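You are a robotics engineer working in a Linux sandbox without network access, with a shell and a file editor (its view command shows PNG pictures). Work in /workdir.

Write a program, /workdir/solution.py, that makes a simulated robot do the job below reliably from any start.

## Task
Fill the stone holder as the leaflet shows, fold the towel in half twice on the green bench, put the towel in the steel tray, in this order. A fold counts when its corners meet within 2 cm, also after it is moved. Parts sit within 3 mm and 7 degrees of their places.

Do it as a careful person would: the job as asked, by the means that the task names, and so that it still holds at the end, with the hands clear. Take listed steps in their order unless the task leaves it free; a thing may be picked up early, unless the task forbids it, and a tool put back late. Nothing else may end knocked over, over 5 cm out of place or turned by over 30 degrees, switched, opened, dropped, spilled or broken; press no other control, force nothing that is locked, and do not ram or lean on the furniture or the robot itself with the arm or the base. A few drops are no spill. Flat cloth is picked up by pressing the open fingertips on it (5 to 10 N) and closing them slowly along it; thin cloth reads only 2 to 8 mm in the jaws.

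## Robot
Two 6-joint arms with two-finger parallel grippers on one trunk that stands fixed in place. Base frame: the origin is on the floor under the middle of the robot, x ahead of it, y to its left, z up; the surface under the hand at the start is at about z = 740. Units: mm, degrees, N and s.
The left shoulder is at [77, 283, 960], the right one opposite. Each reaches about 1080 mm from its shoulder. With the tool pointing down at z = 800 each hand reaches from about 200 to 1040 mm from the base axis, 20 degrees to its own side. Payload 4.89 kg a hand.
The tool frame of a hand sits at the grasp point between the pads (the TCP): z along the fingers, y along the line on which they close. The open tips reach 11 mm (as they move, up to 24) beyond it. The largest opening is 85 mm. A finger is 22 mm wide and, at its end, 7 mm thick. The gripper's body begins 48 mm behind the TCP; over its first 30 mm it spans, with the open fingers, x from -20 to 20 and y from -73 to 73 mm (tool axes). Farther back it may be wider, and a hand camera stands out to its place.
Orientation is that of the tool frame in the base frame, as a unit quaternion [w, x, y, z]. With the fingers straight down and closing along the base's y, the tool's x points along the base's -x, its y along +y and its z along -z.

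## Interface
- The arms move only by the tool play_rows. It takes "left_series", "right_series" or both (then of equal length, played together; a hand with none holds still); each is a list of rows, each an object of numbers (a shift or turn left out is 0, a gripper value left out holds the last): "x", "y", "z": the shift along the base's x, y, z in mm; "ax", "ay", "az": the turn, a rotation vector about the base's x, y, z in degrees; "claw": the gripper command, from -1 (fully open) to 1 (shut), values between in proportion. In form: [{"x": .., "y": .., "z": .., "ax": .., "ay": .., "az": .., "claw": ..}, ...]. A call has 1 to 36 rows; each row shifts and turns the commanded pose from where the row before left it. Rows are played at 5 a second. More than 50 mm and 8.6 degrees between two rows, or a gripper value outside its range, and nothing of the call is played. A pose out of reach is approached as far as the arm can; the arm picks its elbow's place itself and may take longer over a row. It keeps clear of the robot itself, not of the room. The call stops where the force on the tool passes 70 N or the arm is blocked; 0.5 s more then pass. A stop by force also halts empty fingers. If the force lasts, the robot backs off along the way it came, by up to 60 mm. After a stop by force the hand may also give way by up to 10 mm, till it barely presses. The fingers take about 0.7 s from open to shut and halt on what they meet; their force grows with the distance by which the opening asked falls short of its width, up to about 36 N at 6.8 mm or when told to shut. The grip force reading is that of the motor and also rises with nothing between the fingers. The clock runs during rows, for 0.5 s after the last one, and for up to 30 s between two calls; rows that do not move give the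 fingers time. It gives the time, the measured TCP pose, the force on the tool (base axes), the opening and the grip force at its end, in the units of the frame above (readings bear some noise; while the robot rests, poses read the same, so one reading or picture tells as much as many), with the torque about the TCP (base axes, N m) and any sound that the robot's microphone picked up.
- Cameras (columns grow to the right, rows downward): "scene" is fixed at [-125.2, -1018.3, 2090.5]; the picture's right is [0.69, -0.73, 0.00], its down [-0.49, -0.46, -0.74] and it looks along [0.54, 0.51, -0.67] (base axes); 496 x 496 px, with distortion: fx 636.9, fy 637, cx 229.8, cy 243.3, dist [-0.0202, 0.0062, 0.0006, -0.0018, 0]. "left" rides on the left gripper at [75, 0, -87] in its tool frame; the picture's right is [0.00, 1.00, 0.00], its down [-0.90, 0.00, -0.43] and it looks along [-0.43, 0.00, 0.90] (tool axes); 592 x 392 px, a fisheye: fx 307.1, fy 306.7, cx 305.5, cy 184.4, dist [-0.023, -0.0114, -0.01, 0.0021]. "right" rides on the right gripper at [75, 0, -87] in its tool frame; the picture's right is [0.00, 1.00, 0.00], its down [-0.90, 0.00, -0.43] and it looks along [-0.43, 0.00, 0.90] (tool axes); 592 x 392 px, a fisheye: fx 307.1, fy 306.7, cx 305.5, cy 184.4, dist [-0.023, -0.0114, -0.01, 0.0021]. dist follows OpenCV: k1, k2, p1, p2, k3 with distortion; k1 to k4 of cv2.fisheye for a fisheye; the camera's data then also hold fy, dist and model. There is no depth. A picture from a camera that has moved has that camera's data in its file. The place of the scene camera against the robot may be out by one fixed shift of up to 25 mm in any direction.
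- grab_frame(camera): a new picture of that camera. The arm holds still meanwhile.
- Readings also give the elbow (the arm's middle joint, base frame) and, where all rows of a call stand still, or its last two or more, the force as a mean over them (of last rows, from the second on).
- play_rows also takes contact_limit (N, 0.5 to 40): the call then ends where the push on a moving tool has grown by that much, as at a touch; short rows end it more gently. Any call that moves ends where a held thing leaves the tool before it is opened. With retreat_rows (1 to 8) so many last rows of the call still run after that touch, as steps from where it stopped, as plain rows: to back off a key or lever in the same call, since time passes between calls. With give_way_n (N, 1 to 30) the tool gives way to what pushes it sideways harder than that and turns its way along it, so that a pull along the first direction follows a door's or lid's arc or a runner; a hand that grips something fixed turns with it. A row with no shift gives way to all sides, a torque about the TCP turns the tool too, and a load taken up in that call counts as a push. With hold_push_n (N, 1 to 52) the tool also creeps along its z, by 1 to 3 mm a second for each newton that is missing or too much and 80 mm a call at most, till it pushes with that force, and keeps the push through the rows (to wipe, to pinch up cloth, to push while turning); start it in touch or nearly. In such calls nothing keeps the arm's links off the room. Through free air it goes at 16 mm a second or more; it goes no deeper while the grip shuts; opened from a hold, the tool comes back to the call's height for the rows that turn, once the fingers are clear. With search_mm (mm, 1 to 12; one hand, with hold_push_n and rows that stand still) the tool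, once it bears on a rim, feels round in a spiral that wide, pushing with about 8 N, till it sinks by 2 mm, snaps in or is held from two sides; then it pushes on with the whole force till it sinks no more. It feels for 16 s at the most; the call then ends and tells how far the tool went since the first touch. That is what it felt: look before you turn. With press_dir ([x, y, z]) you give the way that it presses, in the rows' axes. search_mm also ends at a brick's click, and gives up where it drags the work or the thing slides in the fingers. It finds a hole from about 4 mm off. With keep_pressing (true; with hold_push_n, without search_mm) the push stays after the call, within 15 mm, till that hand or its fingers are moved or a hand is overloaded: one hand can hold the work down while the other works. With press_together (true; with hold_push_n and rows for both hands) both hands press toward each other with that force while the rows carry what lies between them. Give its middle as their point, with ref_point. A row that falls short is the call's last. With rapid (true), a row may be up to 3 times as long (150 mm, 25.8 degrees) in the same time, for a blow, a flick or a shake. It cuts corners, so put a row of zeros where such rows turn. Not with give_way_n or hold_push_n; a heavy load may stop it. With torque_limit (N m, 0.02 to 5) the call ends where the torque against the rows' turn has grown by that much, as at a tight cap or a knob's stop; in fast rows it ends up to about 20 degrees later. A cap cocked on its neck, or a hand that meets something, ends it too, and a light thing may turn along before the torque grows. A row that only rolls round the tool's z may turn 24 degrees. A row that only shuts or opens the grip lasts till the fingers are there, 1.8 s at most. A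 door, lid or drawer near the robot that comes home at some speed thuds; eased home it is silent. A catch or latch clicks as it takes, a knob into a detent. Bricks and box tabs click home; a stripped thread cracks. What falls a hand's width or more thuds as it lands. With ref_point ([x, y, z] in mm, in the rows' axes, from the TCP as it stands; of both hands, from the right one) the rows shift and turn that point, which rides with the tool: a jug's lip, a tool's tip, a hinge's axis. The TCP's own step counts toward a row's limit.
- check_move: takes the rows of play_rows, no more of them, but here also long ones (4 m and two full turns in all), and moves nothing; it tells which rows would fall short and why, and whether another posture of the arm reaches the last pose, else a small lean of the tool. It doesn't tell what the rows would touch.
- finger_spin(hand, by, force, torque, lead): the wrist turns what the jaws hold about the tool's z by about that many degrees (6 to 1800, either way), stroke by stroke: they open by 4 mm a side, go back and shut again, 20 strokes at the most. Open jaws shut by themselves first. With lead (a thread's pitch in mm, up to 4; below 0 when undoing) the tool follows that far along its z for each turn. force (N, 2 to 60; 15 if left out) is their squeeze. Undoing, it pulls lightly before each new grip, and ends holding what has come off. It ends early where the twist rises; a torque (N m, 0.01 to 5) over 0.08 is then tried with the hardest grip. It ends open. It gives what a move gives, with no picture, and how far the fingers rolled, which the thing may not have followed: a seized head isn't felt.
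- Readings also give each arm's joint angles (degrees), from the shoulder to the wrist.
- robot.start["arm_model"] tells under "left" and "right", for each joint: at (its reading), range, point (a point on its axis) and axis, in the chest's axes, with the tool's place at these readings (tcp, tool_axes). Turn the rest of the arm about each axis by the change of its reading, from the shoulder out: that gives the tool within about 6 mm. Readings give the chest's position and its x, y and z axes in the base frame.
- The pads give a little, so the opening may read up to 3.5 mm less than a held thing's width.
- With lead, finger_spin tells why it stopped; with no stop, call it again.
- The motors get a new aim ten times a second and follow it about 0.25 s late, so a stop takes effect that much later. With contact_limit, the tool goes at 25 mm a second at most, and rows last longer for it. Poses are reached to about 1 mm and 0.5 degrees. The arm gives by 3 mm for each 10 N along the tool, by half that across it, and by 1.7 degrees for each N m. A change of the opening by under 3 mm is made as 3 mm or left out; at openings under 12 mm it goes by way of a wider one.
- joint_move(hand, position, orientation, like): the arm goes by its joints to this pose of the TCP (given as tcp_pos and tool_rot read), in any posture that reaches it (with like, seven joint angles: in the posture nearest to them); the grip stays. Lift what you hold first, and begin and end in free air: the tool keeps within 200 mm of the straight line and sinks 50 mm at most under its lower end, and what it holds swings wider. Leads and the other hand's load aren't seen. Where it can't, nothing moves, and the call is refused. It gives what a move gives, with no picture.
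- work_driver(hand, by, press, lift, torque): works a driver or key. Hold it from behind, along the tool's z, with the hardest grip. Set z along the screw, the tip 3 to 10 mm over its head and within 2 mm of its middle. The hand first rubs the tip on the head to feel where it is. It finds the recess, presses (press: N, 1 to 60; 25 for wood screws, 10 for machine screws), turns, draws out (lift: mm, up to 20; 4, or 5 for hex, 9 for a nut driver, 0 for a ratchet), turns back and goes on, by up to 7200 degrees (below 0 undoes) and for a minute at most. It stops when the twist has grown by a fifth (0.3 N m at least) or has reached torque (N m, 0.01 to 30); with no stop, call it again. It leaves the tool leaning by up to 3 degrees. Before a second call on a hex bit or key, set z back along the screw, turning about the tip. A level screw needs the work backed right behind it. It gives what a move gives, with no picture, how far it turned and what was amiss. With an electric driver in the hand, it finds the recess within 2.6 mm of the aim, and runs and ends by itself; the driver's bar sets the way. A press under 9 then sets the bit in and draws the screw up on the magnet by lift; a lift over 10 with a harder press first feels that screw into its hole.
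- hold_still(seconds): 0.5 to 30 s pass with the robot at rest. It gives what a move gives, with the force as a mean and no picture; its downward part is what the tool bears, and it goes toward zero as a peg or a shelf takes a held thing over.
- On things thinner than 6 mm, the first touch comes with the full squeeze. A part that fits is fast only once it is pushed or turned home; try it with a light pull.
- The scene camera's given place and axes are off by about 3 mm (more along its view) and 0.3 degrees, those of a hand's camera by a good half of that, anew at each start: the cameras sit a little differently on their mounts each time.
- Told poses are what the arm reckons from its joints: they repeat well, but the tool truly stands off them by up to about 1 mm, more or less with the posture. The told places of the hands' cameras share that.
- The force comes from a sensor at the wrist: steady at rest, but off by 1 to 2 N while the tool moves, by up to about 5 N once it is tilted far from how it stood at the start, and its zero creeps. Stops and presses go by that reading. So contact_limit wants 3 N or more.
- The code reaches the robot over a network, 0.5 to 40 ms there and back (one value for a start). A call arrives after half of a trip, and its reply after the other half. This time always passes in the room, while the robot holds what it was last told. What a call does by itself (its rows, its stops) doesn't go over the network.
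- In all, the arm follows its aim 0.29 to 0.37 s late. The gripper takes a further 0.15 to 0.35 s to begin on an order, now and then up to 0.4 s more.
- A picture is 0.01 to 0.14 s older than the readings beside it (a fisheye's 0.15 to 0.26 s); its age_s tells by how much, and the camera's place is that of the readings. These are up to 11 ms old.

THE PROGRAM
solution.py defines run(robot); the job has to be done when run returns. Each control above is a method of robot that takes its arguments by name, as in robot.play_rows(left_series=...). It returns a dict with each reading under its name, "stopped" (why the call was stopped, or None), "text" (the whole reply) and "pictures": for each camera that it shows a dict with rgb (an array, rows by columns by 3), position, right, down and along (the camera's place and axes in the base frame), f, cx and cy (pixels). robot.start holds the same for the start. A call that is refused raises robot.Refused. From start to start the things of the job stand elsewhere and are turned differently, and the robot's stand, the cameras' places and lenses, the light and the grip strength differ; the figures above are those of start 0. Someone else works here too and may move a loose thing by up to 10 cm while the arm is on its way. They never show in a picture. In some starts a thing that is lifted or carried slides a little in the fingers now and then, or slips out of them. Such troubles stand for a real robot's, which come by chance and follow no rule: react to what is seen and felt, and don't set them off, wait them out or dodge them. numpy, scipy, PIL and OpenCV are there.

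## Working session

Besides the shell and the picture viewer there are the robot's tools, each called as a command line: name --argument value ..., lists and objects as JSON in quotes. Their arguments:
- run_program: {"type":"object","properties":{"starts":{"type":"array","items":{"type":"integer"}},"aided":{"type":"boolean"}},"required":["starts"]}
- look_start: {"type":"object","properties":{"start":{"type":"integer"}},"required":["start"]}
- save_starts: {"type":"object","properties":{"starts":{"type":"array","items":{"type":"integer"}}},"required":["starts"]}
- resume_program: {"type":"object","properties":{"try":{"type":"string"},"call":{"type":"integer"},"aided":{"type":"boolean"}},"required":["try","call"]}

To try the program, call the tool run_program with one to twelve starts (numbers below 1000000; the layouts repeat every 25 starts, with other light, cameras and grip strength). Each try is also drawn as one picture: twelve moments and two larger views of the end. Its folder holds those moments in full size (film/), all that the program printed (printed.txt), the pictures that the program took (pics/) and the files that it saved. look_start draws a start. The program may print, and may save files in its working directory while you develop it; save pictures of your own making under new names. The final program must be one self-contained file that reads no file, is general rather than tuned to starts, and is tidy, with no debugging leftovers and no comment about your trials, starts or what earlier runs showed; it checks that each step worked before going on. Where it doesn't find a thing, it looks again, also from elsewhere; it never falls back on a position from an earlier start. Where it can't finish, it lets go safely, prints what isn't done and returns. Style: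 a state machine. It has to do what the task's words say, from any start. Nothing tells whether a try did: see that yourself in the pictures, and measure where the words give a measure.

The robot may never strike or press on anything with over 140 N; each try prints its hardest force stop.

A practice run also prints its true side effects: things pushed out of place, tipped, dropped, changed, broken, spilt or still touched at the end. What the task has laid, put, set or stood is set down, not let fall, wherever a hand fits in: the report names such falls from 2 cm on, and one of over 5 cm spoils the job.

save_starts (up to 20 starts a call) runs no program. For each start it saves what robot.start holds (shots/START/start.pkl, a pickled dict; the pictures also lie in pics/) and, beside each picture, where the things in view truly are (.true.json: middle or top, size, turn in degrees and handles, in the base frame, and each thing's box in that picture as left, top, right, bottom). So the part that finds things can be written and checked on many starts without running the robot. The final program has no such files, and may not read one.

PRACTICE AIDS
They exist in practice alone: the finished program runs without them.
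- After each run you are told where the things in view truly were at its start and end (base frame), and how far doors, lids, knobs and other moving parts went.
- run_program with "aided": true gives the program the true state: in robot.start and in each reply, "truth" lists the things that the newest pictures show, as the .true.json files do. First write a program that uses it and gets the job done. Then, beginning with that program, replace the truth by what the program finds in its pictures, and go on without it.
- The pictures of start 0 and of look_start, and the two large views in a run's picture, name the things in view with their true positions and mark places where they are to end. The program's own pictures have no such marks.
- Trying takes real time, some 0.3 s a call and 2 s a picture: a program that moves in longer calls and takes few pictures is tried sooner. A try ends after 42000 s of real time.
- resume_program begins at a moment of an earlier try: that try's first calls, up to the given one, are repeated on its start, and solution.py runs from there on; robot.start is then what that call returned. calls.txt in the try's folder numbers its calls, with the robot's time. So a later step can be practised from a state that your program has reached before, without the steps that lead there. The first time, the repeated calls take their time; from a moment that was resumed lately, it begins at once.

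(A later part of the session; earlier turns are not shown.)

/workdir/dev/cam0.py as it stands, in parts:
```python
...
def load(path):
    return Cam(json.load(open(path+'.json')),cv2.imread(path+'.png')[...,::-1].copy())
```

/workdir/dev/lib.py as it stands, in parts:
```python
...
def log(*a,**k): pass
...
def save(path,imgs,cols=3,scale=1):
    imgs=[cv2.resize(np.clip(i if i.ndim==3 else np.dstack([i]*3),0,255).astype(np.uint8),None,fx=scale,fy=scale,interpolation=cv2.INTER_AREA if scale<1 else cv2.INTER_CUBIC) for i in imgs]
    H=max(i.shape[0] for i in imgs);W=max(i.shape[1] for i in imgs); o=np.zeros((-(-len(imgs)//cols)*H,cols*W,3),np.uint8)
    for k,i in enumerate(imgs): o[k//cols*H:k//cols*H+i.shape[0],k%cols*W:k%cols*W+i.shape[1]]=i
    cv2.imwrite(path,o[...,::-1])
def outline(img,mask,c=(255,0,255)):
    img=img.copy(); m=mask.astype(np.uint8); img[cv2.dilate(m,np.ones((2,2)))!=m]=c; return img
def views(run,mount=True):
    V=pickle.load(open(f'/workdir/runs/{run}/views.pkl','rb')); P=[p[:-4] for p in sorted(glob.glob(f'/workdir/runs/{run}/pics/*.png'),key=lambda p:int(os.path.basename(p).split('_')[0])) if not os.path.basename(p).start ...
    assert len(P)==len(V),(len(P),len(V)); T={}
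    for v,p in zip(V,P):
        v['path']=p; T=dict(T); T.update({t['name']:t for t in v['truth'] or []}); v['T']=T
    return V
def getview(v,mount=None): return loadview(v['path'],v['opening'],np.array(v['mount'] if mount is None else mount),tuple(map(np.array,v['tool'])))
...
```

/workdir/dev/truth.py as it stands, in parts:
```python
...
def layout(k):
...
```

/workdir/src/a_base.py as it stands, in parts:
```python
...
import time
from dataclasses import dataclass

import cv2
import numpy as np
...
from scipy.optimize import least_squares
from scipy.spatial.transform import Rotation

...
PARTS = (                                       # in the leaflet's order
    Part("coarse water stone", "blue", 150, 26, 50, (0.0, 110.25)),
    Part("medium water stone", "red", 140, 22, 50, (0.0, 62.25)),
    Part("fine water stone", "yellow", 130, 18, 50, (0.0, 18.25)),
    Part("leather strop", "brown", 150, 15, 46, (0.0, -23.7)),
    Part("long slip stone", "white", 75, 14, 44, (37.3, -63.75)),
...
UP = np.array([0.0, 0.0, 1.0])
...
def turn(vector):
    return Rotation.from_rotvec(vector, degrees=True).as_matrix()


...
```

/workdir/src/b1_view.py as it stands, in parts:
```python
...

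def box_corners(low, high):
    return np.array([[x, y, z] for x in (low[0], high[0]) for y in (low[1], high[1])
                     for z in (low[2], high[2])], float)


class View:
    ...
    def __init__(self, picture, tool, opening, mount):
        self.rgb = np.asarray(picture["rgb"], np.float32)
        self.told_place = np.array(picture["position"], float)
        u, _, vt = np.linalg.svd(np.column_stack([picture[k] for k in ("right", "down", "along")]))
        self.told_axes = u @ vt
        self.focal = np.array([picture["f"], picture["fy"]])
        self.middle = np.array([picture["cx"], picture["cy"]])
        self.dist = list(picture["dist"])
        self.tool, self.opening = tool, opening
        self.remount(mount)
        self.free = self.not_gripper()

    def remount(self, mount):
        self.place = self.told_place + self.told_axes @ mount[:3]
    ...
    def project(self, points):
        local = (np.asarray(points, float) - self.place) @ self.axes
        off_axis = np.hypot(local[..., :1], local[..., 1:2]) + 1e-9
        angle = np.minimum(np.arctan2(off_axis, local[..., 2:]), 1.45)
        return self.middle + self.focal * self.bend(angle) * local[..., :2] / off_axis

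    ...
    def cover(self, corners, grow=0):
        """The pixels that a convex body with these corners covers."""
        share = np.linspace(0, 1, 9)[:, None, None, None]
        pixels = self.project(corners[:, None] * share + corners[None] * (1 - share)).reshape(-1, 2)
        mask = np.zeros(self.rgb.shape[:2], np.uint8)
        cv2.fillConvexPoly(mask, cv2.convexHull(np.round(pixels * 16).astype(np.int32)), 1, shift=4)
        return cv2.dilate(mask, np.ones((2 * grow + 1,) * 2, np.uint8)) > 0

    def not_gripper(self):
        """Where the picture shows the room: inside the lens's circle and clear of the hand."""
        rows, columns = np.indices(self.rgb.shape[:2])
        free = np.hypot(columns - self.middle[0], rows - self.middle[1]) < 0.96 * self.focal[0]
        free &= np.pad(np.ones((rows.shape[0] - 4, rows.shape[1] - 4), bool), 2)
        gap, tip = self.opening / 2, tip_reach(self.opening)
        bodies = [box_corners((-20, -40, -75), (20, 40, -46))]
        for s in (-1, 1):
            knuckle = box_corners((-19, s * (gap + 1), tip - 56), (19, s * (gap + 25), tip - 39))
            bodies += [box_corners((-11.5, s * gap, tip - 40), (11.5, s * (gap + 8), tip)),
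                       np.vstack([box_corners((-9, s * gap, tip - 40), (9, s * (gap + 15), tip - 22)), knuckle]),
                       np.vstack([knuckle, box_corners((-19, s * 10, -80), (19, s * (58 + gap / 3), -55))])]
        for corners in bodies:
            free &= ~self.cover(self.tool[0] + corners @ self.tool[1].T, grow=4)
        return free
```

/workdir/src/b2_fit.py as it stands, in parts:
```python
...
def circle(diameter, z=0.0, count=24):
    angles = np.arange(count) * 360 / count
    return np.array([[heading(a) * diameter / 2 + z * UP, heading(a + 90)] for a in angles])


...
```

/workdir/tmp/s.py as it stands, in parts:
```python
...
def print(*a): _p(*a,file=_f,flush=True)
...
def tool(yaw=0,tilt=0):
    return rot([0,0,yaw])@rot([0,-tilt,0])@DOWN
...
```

View /workdir/tmp/s.png

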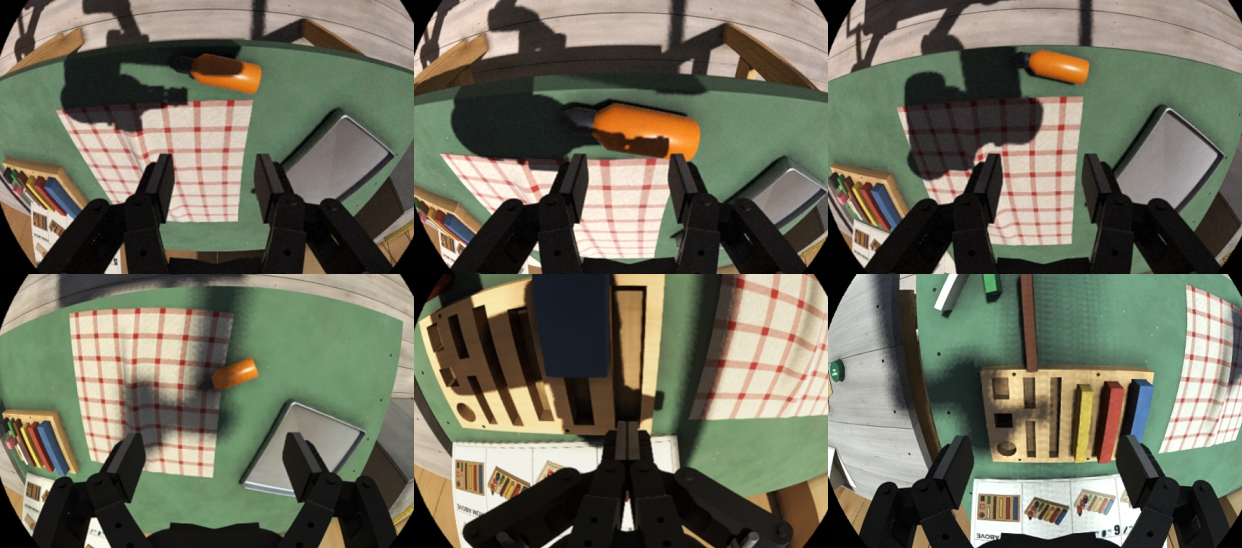

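```bash
cd /workdir
cat > tmp/col.py <<'E'
exec(open('/workdir/dev/lib.py').read())
def corners(t):
    w,l,h=t['size']; return box_corners((-w/2,-l/2,-h/2),(w/2,l/2,h/2))@turn(UP*t['yaw']).T+t['centre']
D=[]; rng=np.random.default_rng(0)
for ri,r in enumerate(sorted(glob.glob('runs/03[12]*'))):
    for vi,v in enumerate(views(r[5:])):
        if v['tag'].split()[0] not in('survey','above','seated'): continue
        w=getview(v); img=cv2.GaussianBlur(w.rgb,(0,0),1); M={}
        for k,p in enumerate(PARTS):
            t=v['T'].get(p.name)
            if not t or t['tilt']>3: continue
            if p.round: t=dict(t,size=[22,22,55],centre=np.add(t['centre'],[0,0,-20]))
            if t['centre'][2]-t['size'][2]/2>744: t=dict(t,size=[*t['size'][:2],t['size'][2]-22],centre=np.add(t['centre'],[0,0,11]))
            M[k]=w.cover(corners(t))
        anyp=cv2.dilate(np.any(list(M.values()),0).astype(np.uint8),np.ones((21,21)))>0
        b=v['T'].get('green bench') or layout(int(r.split('start')[1]))['green bench']; bx,by=b['top'][:2]
        def flat(c,a,b_,z,yaw=0):
            return w.cover(box_corners((-a/2,-b_/2,0),(a/2,b_/2,.1))@turn(UP*yaw).T+[c[0],c[1],z])
        tw=v['T'].get('towel'); tr=v['T'].get('cloth tray')
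        B={10:flat((bx-40,by-342),160,255,768),9:flat((bx-250,by-380),150,330,740)|flat((bx-270,by+390),120,330,740)}
        if tw: B[11]=flat(tw['centre'],290,250,742)
        if tr: B[12]=flat(tr['top'],190,190,750,tr['yaw'])
        ref=B[9]&~anyp&w.free
        g=img[w.free]; green=g[(g[:,1]>1.15*g[:,0])&(g[:,1]>1.05*g[:,2])]
        if len(green)<2000: continue
        ref=np.median(green[green[:,1]>=np.percentile(green[:,1],50)],0)
        for k,m in list(M.items())+list(B.items()):
            if k<9:
                m=cv2.erode(m.astype(np.uint8),np.ones((7,7)))>0
                for j,o in M.items():
                    if j!=k: m&=~(cv2.dilate(o.astype(np.uint8),np.ones((7,7)))>0)
            else: m=m&~anyp
            px=img[m&w.free]
            if len(px)>20: px=px[rng.choice(len(px),60)]; D.append(np.c_[px,np.tile(ref,(60,1)),np.full((60,3),[k,ri,vi])])
D=np.vstack(D); np.save('tmp/col.npy',D); print(D.shape)
for ri in range(10): print(ri,np.median(D[D[:,7]==ri,3:6],0),D[D[:,7]==ri,3:6].std(0))
E
python3 tmp/col.py; cat > tmp/col2.py <<'E'
import numpy as np,cv2
D=np.load('tmp/col.npy'); C=[(60,110,230),(230,30,30),(230,210,0),(140,80,40),(255,255,255),(0,255,0),(110,110,110),(255,140,200),(255,130,0),(0,120,110),(200,170,120),(180,120,255),(120,200,255)]
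L=np.log(D[:,:3]+4)-np.log(D[:,3:6]+4); a=L[:,0]-L[:,1]; b=L[:,2]-L[:,1]; v=L.max(1)
out=[]
for lo,hi in((-9,-.7),(-.7,9)):
    im=np.zeros((700,700,3),np.uint8); o=np.random.permutation(len(D))
    for i in o:
        if lo<np.log((D[i,:3].max()+4)/(D[i,4]+4))<hi: im[int(np.clip(350-b[i]*230,0,699)),int(np.clip(230+a[i]*230,0,699))]=C[int(D[i,6])]
    out.append(cv2.dilate(im,np.ones((1,1))))
im=np.zeros((700,500,3),np.uint8)
for i in o: im[int(np.clip(200-np.log((D[i,:3].max()+4)/(D[i,4]+4))*180,0,699)),int(np.clip(150+a[i]*170,0,499))]=C[int(D[i,6])]
cv2.imwrite('tmp/s.png',np.hstack(out+[im])[...,::-1])
E
python3 tmp/col2.py
```

```text
(131580, 9)
0 [106.79 135.72 104.14] [7.41 8.51 6.6 ]
1 [101.98 138.57 106.17] [5.03 8.63 7.44]
2 [130.94 157.06 110.5 ] [5.8  7.21 5.4 ]
3 [116.26 146.23 113.65] [5.81 7.   5.26]
4 [140.25 175.43 125.25] [6.13 6.99 5.21]
5 [102.54 138.39 102.81] [10.35 12.53  9.86]
6 [125.07 153.99 110.61] [7.65 7.09 5.69]
7 [104.16 148.06 118.61] [47.29 52.41 47.71]
8 [ 96.24 124.32  95.28] [ 8.16 10.89  8.35]
9 [115.84 136.54  95.01] [ 9.96 10.79  7.3 ]
```

View /workdir/tmp/s.png

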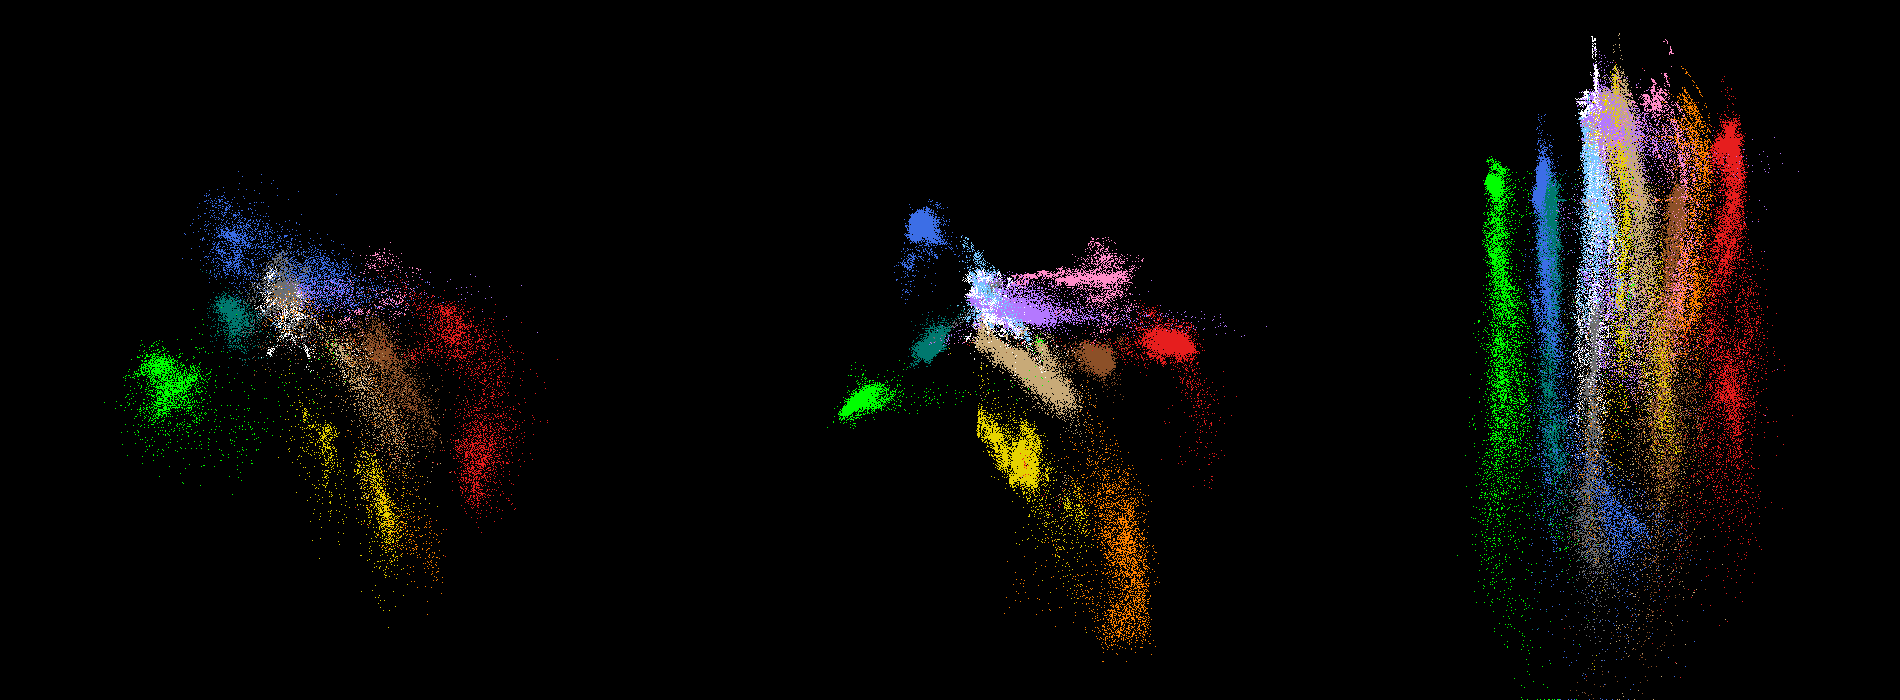

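```bash
cd /workdir; cat > tmp/t4.py <<'E'
exec(open('/workdir/dev/lib.py').read())
V=views('032_start248'); S=[v for v in V if v['tag'].split()[0] in('survey','above')]
save('tmp/s.png',[getview(v).rgb for v in (S[0],S[2],S[5],S[8],S[12],S[16],S[17],S[18])]+[getview(v).rgb for v in views('032_start160') if v['tag'] in('above black','astride black','above green','astride orange','carried orange')][:4],4,.6)
E
python3 tmp/t4.py
```

```text
(no output)
```

View /workdir/tmp/s.png

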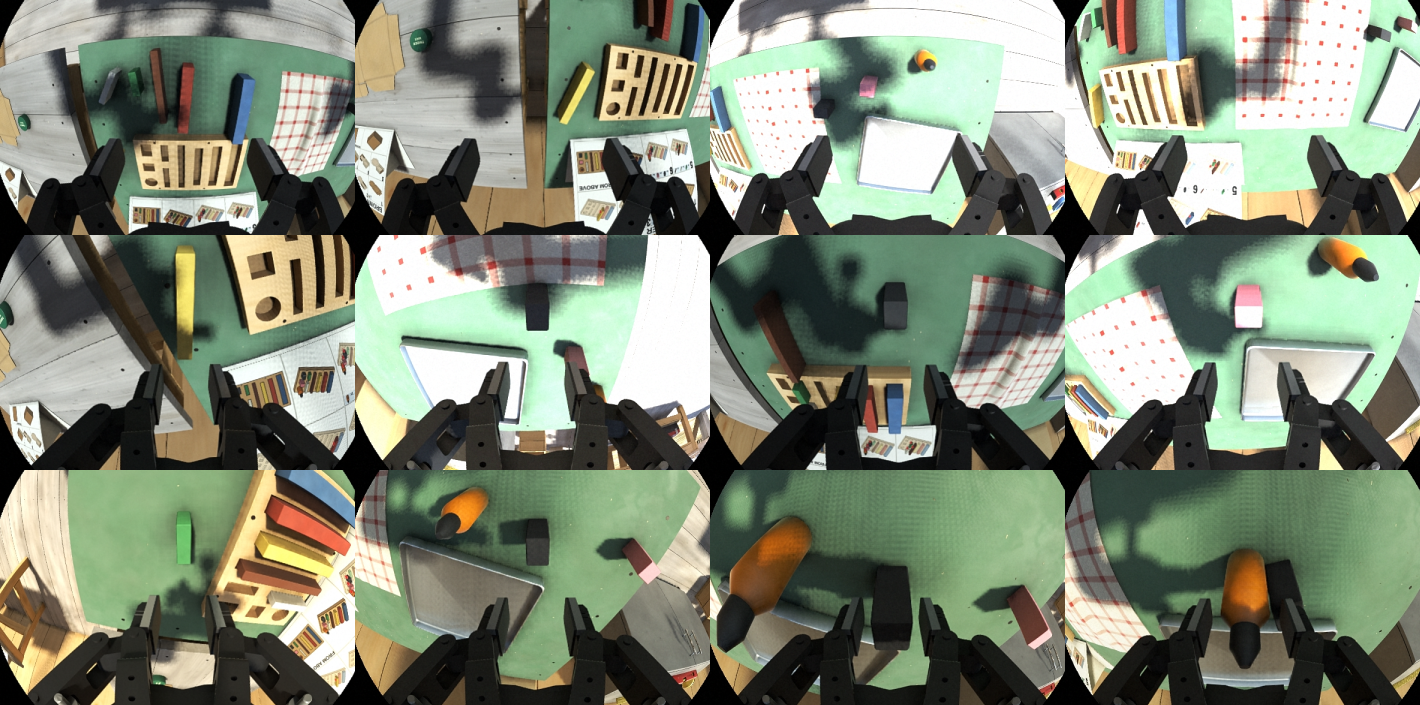

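```bash
cd /workdir; cat > tmp/col3.py <<'E'
import numpy as np
from scipy.cluster.vq import kmeans2
np.set_printoptions(precision=2,suppress=True,linewidth=200)
D=np.load('tmp/col.npy'); D=D[(D[:,:3].max(1)<246)&(D[:,4]<200)]
L=np.log((D[:,:3]+1)/D[:,3:6]); ref=np.array([112,145,110.]); A={}
for k in range(13):
    l=L[D[:,6]==k]; v=l.max(1); top=l[(v>np.percentile(v,70))&(v<np.percentile(v,95))]; A[k]=np.median(top,0); print(k,len(l),(np.exp(A[k])*ref).round(),(top-top.mean(1,keepdims=True)).std(0))
for name,ks in(('parts',[0,1,3,4,5,6,7]),('bench',[9]),('towel',[11])):
    R=np.vstack([L[D[:,6]==k]-A[k] for k in ks]); F=np.c_[R[:,0]-R[:,1],R[:,2]-R[:,1],R.mean(1)*.35]
    c,lab=kmeans2(F,9 if name=='parts' else 5,seed=0,minit='++'); print(name)
    for j in np.argsort(-c[:,2]): print('  ',np.exp(np.median(R[lab==j],0)),round((lab==j).mean(),3),F[lab==j].std(0))
E
python3 tmp/col3.py
```

```text
0 12780 [ 90. 122. 163.] [0.02 0.01 0.02]
1 11972 [191.  84.  66.] [0.04 0.04 0.02]
2 7142 [229. 205.  96.] [0.05 0.02 0.05]
3 9420 [135.  81.  59.] [0.02 0.01 0.02]
4 6673 [238. 233. 222.] [0.03 0.01 0.03]
5 9120 [ 88. 158.  94.] [0.04 0.03 0.02]
6 5880 [68. 68. 67.] [0.02 0.03 0.01]
7 4191 [244. 170. 177.] [0.05 0.03 0.03]
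8 4901 [190. 102.  25.] [0.08 0.06 0.13]
9 12883 [115. 149. 114.] [0.01 0.01 0.01]
10 11995 [232. 197. 139.] [0.05 0.01 0.05]
11 12553 [241. 224. 204.] [0.04 0.02 0.02]
12 8943 [187. 189. 188.] [0.02 0.01 0.02]
parts
   [0.99 0.99 0.99] 0.409 [0.07 0.05 0.04]
   [1.08 0.52 0.62] 0.004 [0.1  0.09 0.17]
   [0.62 0.61 0.61] 0.229 [0.07 0.05 0.05]
   [0.44 0.39 0.38] 0.072 [0.07 0.09 0.08]
   [0.3  0.32 0.33] 0.112 [0.08 0.08 0.07]
   [0.26 0.24 0.2 ] 0.074 [0.09 0.1  0.09]
   [0.25 0.23 0.12] 0.032 [0.12 0.16 0.1 ]
   [0.23 0.14 0.11] 0.037 [0.15 0.1  0.11]
   [0.14 0.15 0.15] 0.032 [0.16 0.12 0.12]
bench
   [0.98 0.98 0.98] 0.581 [0.03 0.03 0.02]
   [0.83 0.82 0.82] 0.184 [0.03 0.02 0.03]
   [0.61 0.6  0.63] 0.073 [0.06 0.05 0.05]
   [0.34 0.34 0.4 ] 0.078 [0.05 0.05 0.05]
   [0.23 0.23 0.27] 0.084 [0.07 0.07 0.08]
towel
   [0.96 0.97 0.97] 0.509 [0.04 0.02 0.04]
   [0.87 0.76 0.74] 0.247 [0.07 0.03 0.05]
   [0.46 0.48 0.49] 0.077 [0.09 0.09 0.06]
   [0.73 0.38 0.36] 0.03 [0.18 0.06 0.17]
   [0.31 0.29 0.3 ] 0.137 [0.09 0.06 0.08]
```

```bash
cd /workdir; cat > tmp/t5.py <<'E'
exec(open('/workdir/dev/lib.py').read())
def bench_colour(w):
    p=cv2.GaussianBlur(w.rgb,(0,0),1.5)[w.free]; r,g,b=p.T
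    p=p[(g>1.1*r)&(g<1.6*r)&(g>1.1*b)]
    if len(p)<500: return np.zeros(3)
    lo,hi=np.percentile(p[:,1],[70,95]); return np.median(p[(p[:,1]>=lo)&(p[:,1]<=hi)],0)
for r in ('032_start248','032_start53','031_start0'):
    V=views(r)
    for h in('right','left'):
        B=np.array([bench_colour(getview(v)) for v in V if v['hand']==h]); print(r,h,B[:,1].astype(int).tolist(),(B[:,0]/B[:,1]).std().round(3),(B[:,2]/B[:,1]).std().round(3))
V=views('031_start13'); I=[]
for t in('astride orange','above orange'):
  for v in [v for v in V if v['tag']==t]:
    w=getview(v); c=np.array(v['T']['honing oil flask']['centre']); im=cv2.resize(w.rgb,None,fx=3,fy=3,interpolation=cv2.INTER_CUBIC)
    for z,d in((0,34),(58,34),(64,34),(76,19),(90,19),(100,4)):
        for p in w.project(circle(d,z,40)[:,0]+[c[0],c[1],740]): cv2.circle(im,tuple(np.round(p*3+1).astype(int)),1,(0,255,255),-1)
    m=(w.project(c)*3).astype(int); I.append(np.pad(im,((300,300),(300,300),(0,0)))[m[1]+50:m[1]+650,m[0]+120:m[0]+480])
save('tmp/s.png',I,4,1)
E
python3 tmp/t5.py
```

```text
032_start248 right [154, 148, 156, 150, 158, 146, 155, 154, 155, 133, 148, 153, 162, 162, 141, 150, 156, 175, 161, 151, 109, 154, 157, 144, 147, 147, 149, 161, 141, 123, 149, 160, 152, 154, 152, 153, 139, 149, 141, 156, 149, 130, 150, 135, 136, 156, 136, 145, 137, 148, 140, 123, 151] 0.006 0.006
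032_start248 left [254, 254, 254, 254, 254, 254, 254, 254, 253, 254, 254, 252, 254, 254, 254] 0.019 0.019
032_start53 right [134, 133, 136, 138, 144, 135, 149, 146, 142, 139, 124, 156, 151, 146, 144, 148, 168, 156, 160, 136, 151, 153, 155, 148, 136, 138, 158, 156, 152, 142, 135, 152, 142, 145, 142, 143, 143, 142, 146, 134, 138, 146, 133, 141, 149, 138, 137, 135, 138, 136, 130, 135, 152, 145] 0.007 0.007
032_start53 left [108, 120, 119, 130, 133, 122, 120, 116, 124, 119, 109, 114, 127, 124, 132] 0.008 0.005
031_start0 right [136, 118, 139, 133, 142, 127, 108, 123, 136, 141, 123, 147, 161, 142, 137, 125, 155, 149, 150, 145, 141, 145, 128, 151, 125, 143, 154, 145, 136, 141, 123, 134, 137, 144, 145, 122, 137, 109, 146, 140, 129, 122, 108, 140, 140, 141, 127, 133, 134, 136, 127, 134, 135, 129] 0.008 0.009
031_start0 left [140, 150, 145, 145, 141, 134, 134, 94, 138, 148, 123, 140, 144, 139, 147] 0.005 0.008
```

View /workdir/tmp/s.png

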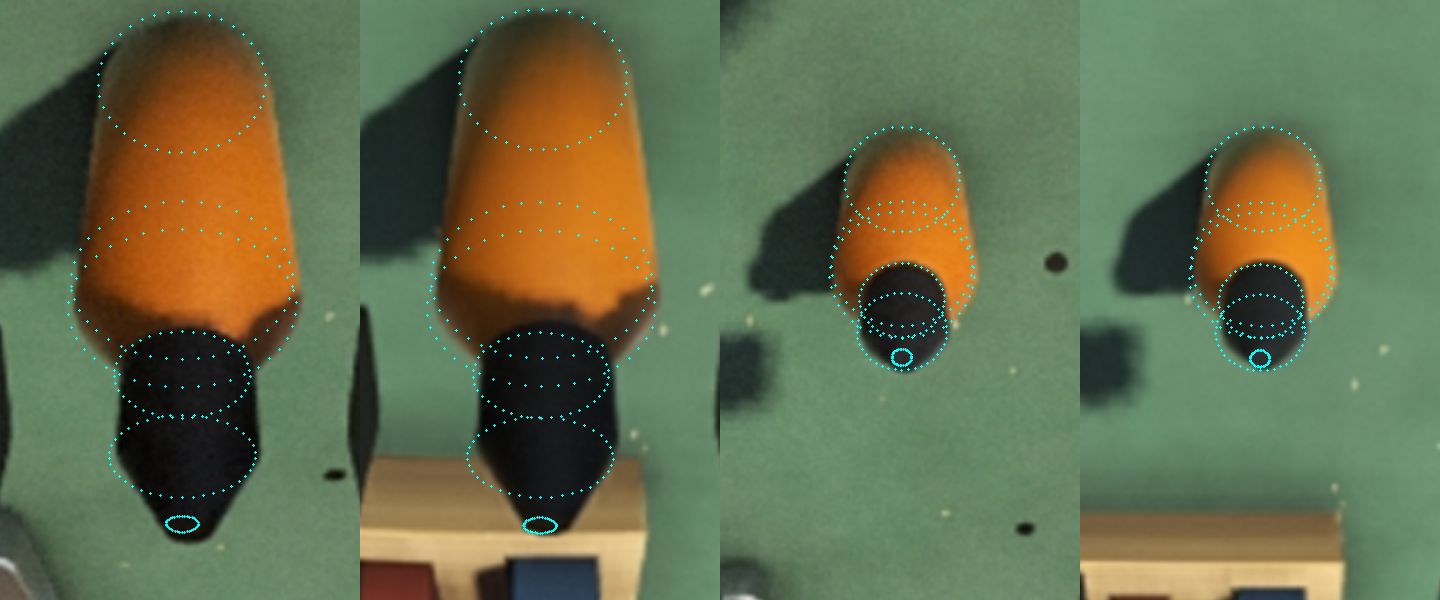

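```bash
cd /workdir; python3 - <<'E'
p='/workdir/src/b1_view.py'; s=open(p).read()
s=s.replace('''def box_corners(low, high):''','''COLOURS = {                                     # as they look in the light that gives the bench's
    "bench": (112, 145, 110), "wood": (232, 197, 139), "white": (240, 234, 222), "black": (68, 68, 67),
    "blue": (90, 122, 163), "red": (191, 84, 66), "yellow": (229, 205, 96), "brown": (135, 81, 59),
    "green": (88, 158, 94), "pink": (244, 165, 173), "orange": (205, 110, 28),
}
LIGHT_FROM_ABOVE = ((1.3, 1.3, 1.3), (1, 1, 1), (.8, .8, .8), (.6, .6, .62), (.44, .45, .49),
                    (.32, .33, .38), (.22, .23, .27), (.14, .15, .17))
LIGHT_FROM_AROUND = ((.44, .39, .36), (.27, .25, .2), (.25, .22, .13), (.21, .14, .11), (.13, .12, .1))


def box_corners(low, high):''')
s=s.replace('''        self.free = self.not_gripper()
''','''        self.free = self.not_gripper()
        self.hidden = np.zeros_like(self.free)
''')
s=s.replace('''        bodies = [box_corners((-20, -40, -75), (20, 40, -46))]
        for s in (-1, 1):
            knuckle = box_corners((-19, s * (gap + 1), tip - 56), (19, s * (gap + 25), tip - 39))
            bodies += [box_corners((-11.5, s * gap, tip - 40), (11.5, s * (gap + 8), tip)),
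                       np.vstack([box_corners((-9, s * gap, tip - 40), (9, s * (gap + 15), tip - 22)), knuckle]),
                       np.vstack([knuckle, box_corners((-19, s * 10, -80), (19, s * (58 + gap / 3), -55))])]
        for corners in bodies:
            free &= ~self.cover(self.tool[0] + corners @ self.tool[1].T, grow=4)
        return free
''','''        bodies = [box_corners((-20, -40, -75), (20, 40, -53))]
        for s in (-1, 1):
            knuckle = box_corners((-15, s * (gap + 1), tip - 56), (15, s * (gap + 23), tip - 41))
            bodies += [box_corners((-11.5, s * gap, tip - 40), (11.5, s * (gap + 8), tip)),
                       np.vstack([box_corners((-7, s * gap, tip - 40), (7, s * (gap + 13), tip - 22)), knuckle]),
                       np.vstack([knuckle, box_corners((-15, s * 10, -80), (15, s * (56 + gap / 3), -58))])]
        for corners in bodies:
            free &= ~self.cover(self.tool[0] + corners @ self.tool[1].T, grow=4)
        return free

    def bench_colour(self):
        """How the lit bench looks here; this tells the camera's exposure and colour cast."""
        pixels = self.smooth[self.free]
        red, green, blue = pixels.T
        pixels = pixels[(green > 1.1 * red) & (green < 1.6 * red) & (green > 1.1 * blue)]
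        unclipped = pixels[pixels[:, 1] < 250]
        if len(unclipped) < 300:
            return np.array(COLOURS["bench"], float)
        bright = np.percentile(unclipped[:, 1], [70, 95])
        tint = np.median(unclipped[(unclipped[:, 1] >= bright[0]) & (unclipped[:, 1] <= bright[1])], 0)
        return tint * np.percentile(pixels[:, 0], 82) / tint[0]

    @cached_property
    def smooth(self):
        return cv2.GaussianBlur(self.rgb, (0, 0), 0.9)

    @cached_property
    def likeness(self):
        """For each colour, how well every RGB value fits it under some light."""
        def tones(rgb):
            red, green, blue = np.moveaxis(np.log(np.minimum(rgb, 255) + 5), -1, 0)
            return np.stack([red - green, blue - green, 0.12 * (red + green + blue)], -1)

        levels = (np.arange(48) / 47) ** 2 * 255
        table = np.stack(np.meshgrid(levels, levels, levels, indexing="ij"), -1).reshape(-1, 3)
        seen, blur = tones(table), 0.06 + 1.2 / (table.mean(1) + 5)
        gain, fits = self.bench_colour() / COLOURS["bench"], {}
        for name, colour in COLOURS.items():
            lights = np.array(LIGHT_FROM_ABOVE + (() if name == "bench" else LIGHT_FROM_AROUND))
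            nearest = np.min([((seen - tone) ** 2).sum(1) for tone in tones(gain * colour * lights)], 0)
            fits[name] = (1 + nearest / blur ** 2 / 4) ** -4
        return fits

    @cache
    def evidence(self, colour):
        """From -1 to 1: how much each pixel speaks for a thing of this colour; 0 where it is hidden."""
        fits = self.likeness
        rivals = [fit * (1 if name == "bench" else 0.4) for name, fit in fits.items() if name != colour]
        rest = np.max(rivals, 0) + 0.002
        red, green, blue = np.moveaxis(np.round(np.sqrt(self.smooth / 255) * 47).astype(int), -1, 0)
        table = ((fits[colour] - rest) / (fits[colour] + rest)).astype(np.float32)
        return table[(red * 48 + green) * 48 + blue] * self.free
''')
s=s.replace("        self.hidden = np.zeros_like(self.free)\n","")
s=s.replace('''    @cache
    def evidence''','''    def evidence''')
open(p,'w').write(s)
p='/workdir/src/a_base.py'; s=open(p).read()
s=s.replace("from dataclasses import dataclass\n","from dataclasses import dataclass\nfrom functools import cache, cached_property\n").replace("from scipy.spatial.transform","from scipy.spatial import ConvexHull\nfrom scipy.spatial.transform")
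open(p,'w').write(s)
E
cat > tmp/t6.py <<'E'
exec(open('/workdir/dev/lib.py').read())
import time
I=[]
for r,i in(('032_start248',9),('032_start248',0),('032_start105',1),('032_start160',10)):
    w=getview(views(r)[i]); t=time.time(); E={c:w.evidence(c) for c in COLOURS}; print(time.time()-t)
    lab=np.argmax(list(E.values()),0); im=np.array(list(COLOURS.values()),float)[lab]*(np.max(list(E.values()),0)>0)[...,None]
    I+=[outline(w.rgb,w.free),im,np.dstack([E['black'],E['green'],E['white']]).clip(0,1)*255]
save('tmp/s.png',I,3,.75)
E
python3 tmp/t6.py
```

```text
0.3610363006591797
0.3384425640106201
0.33391761779785156
0.318864107131958
```

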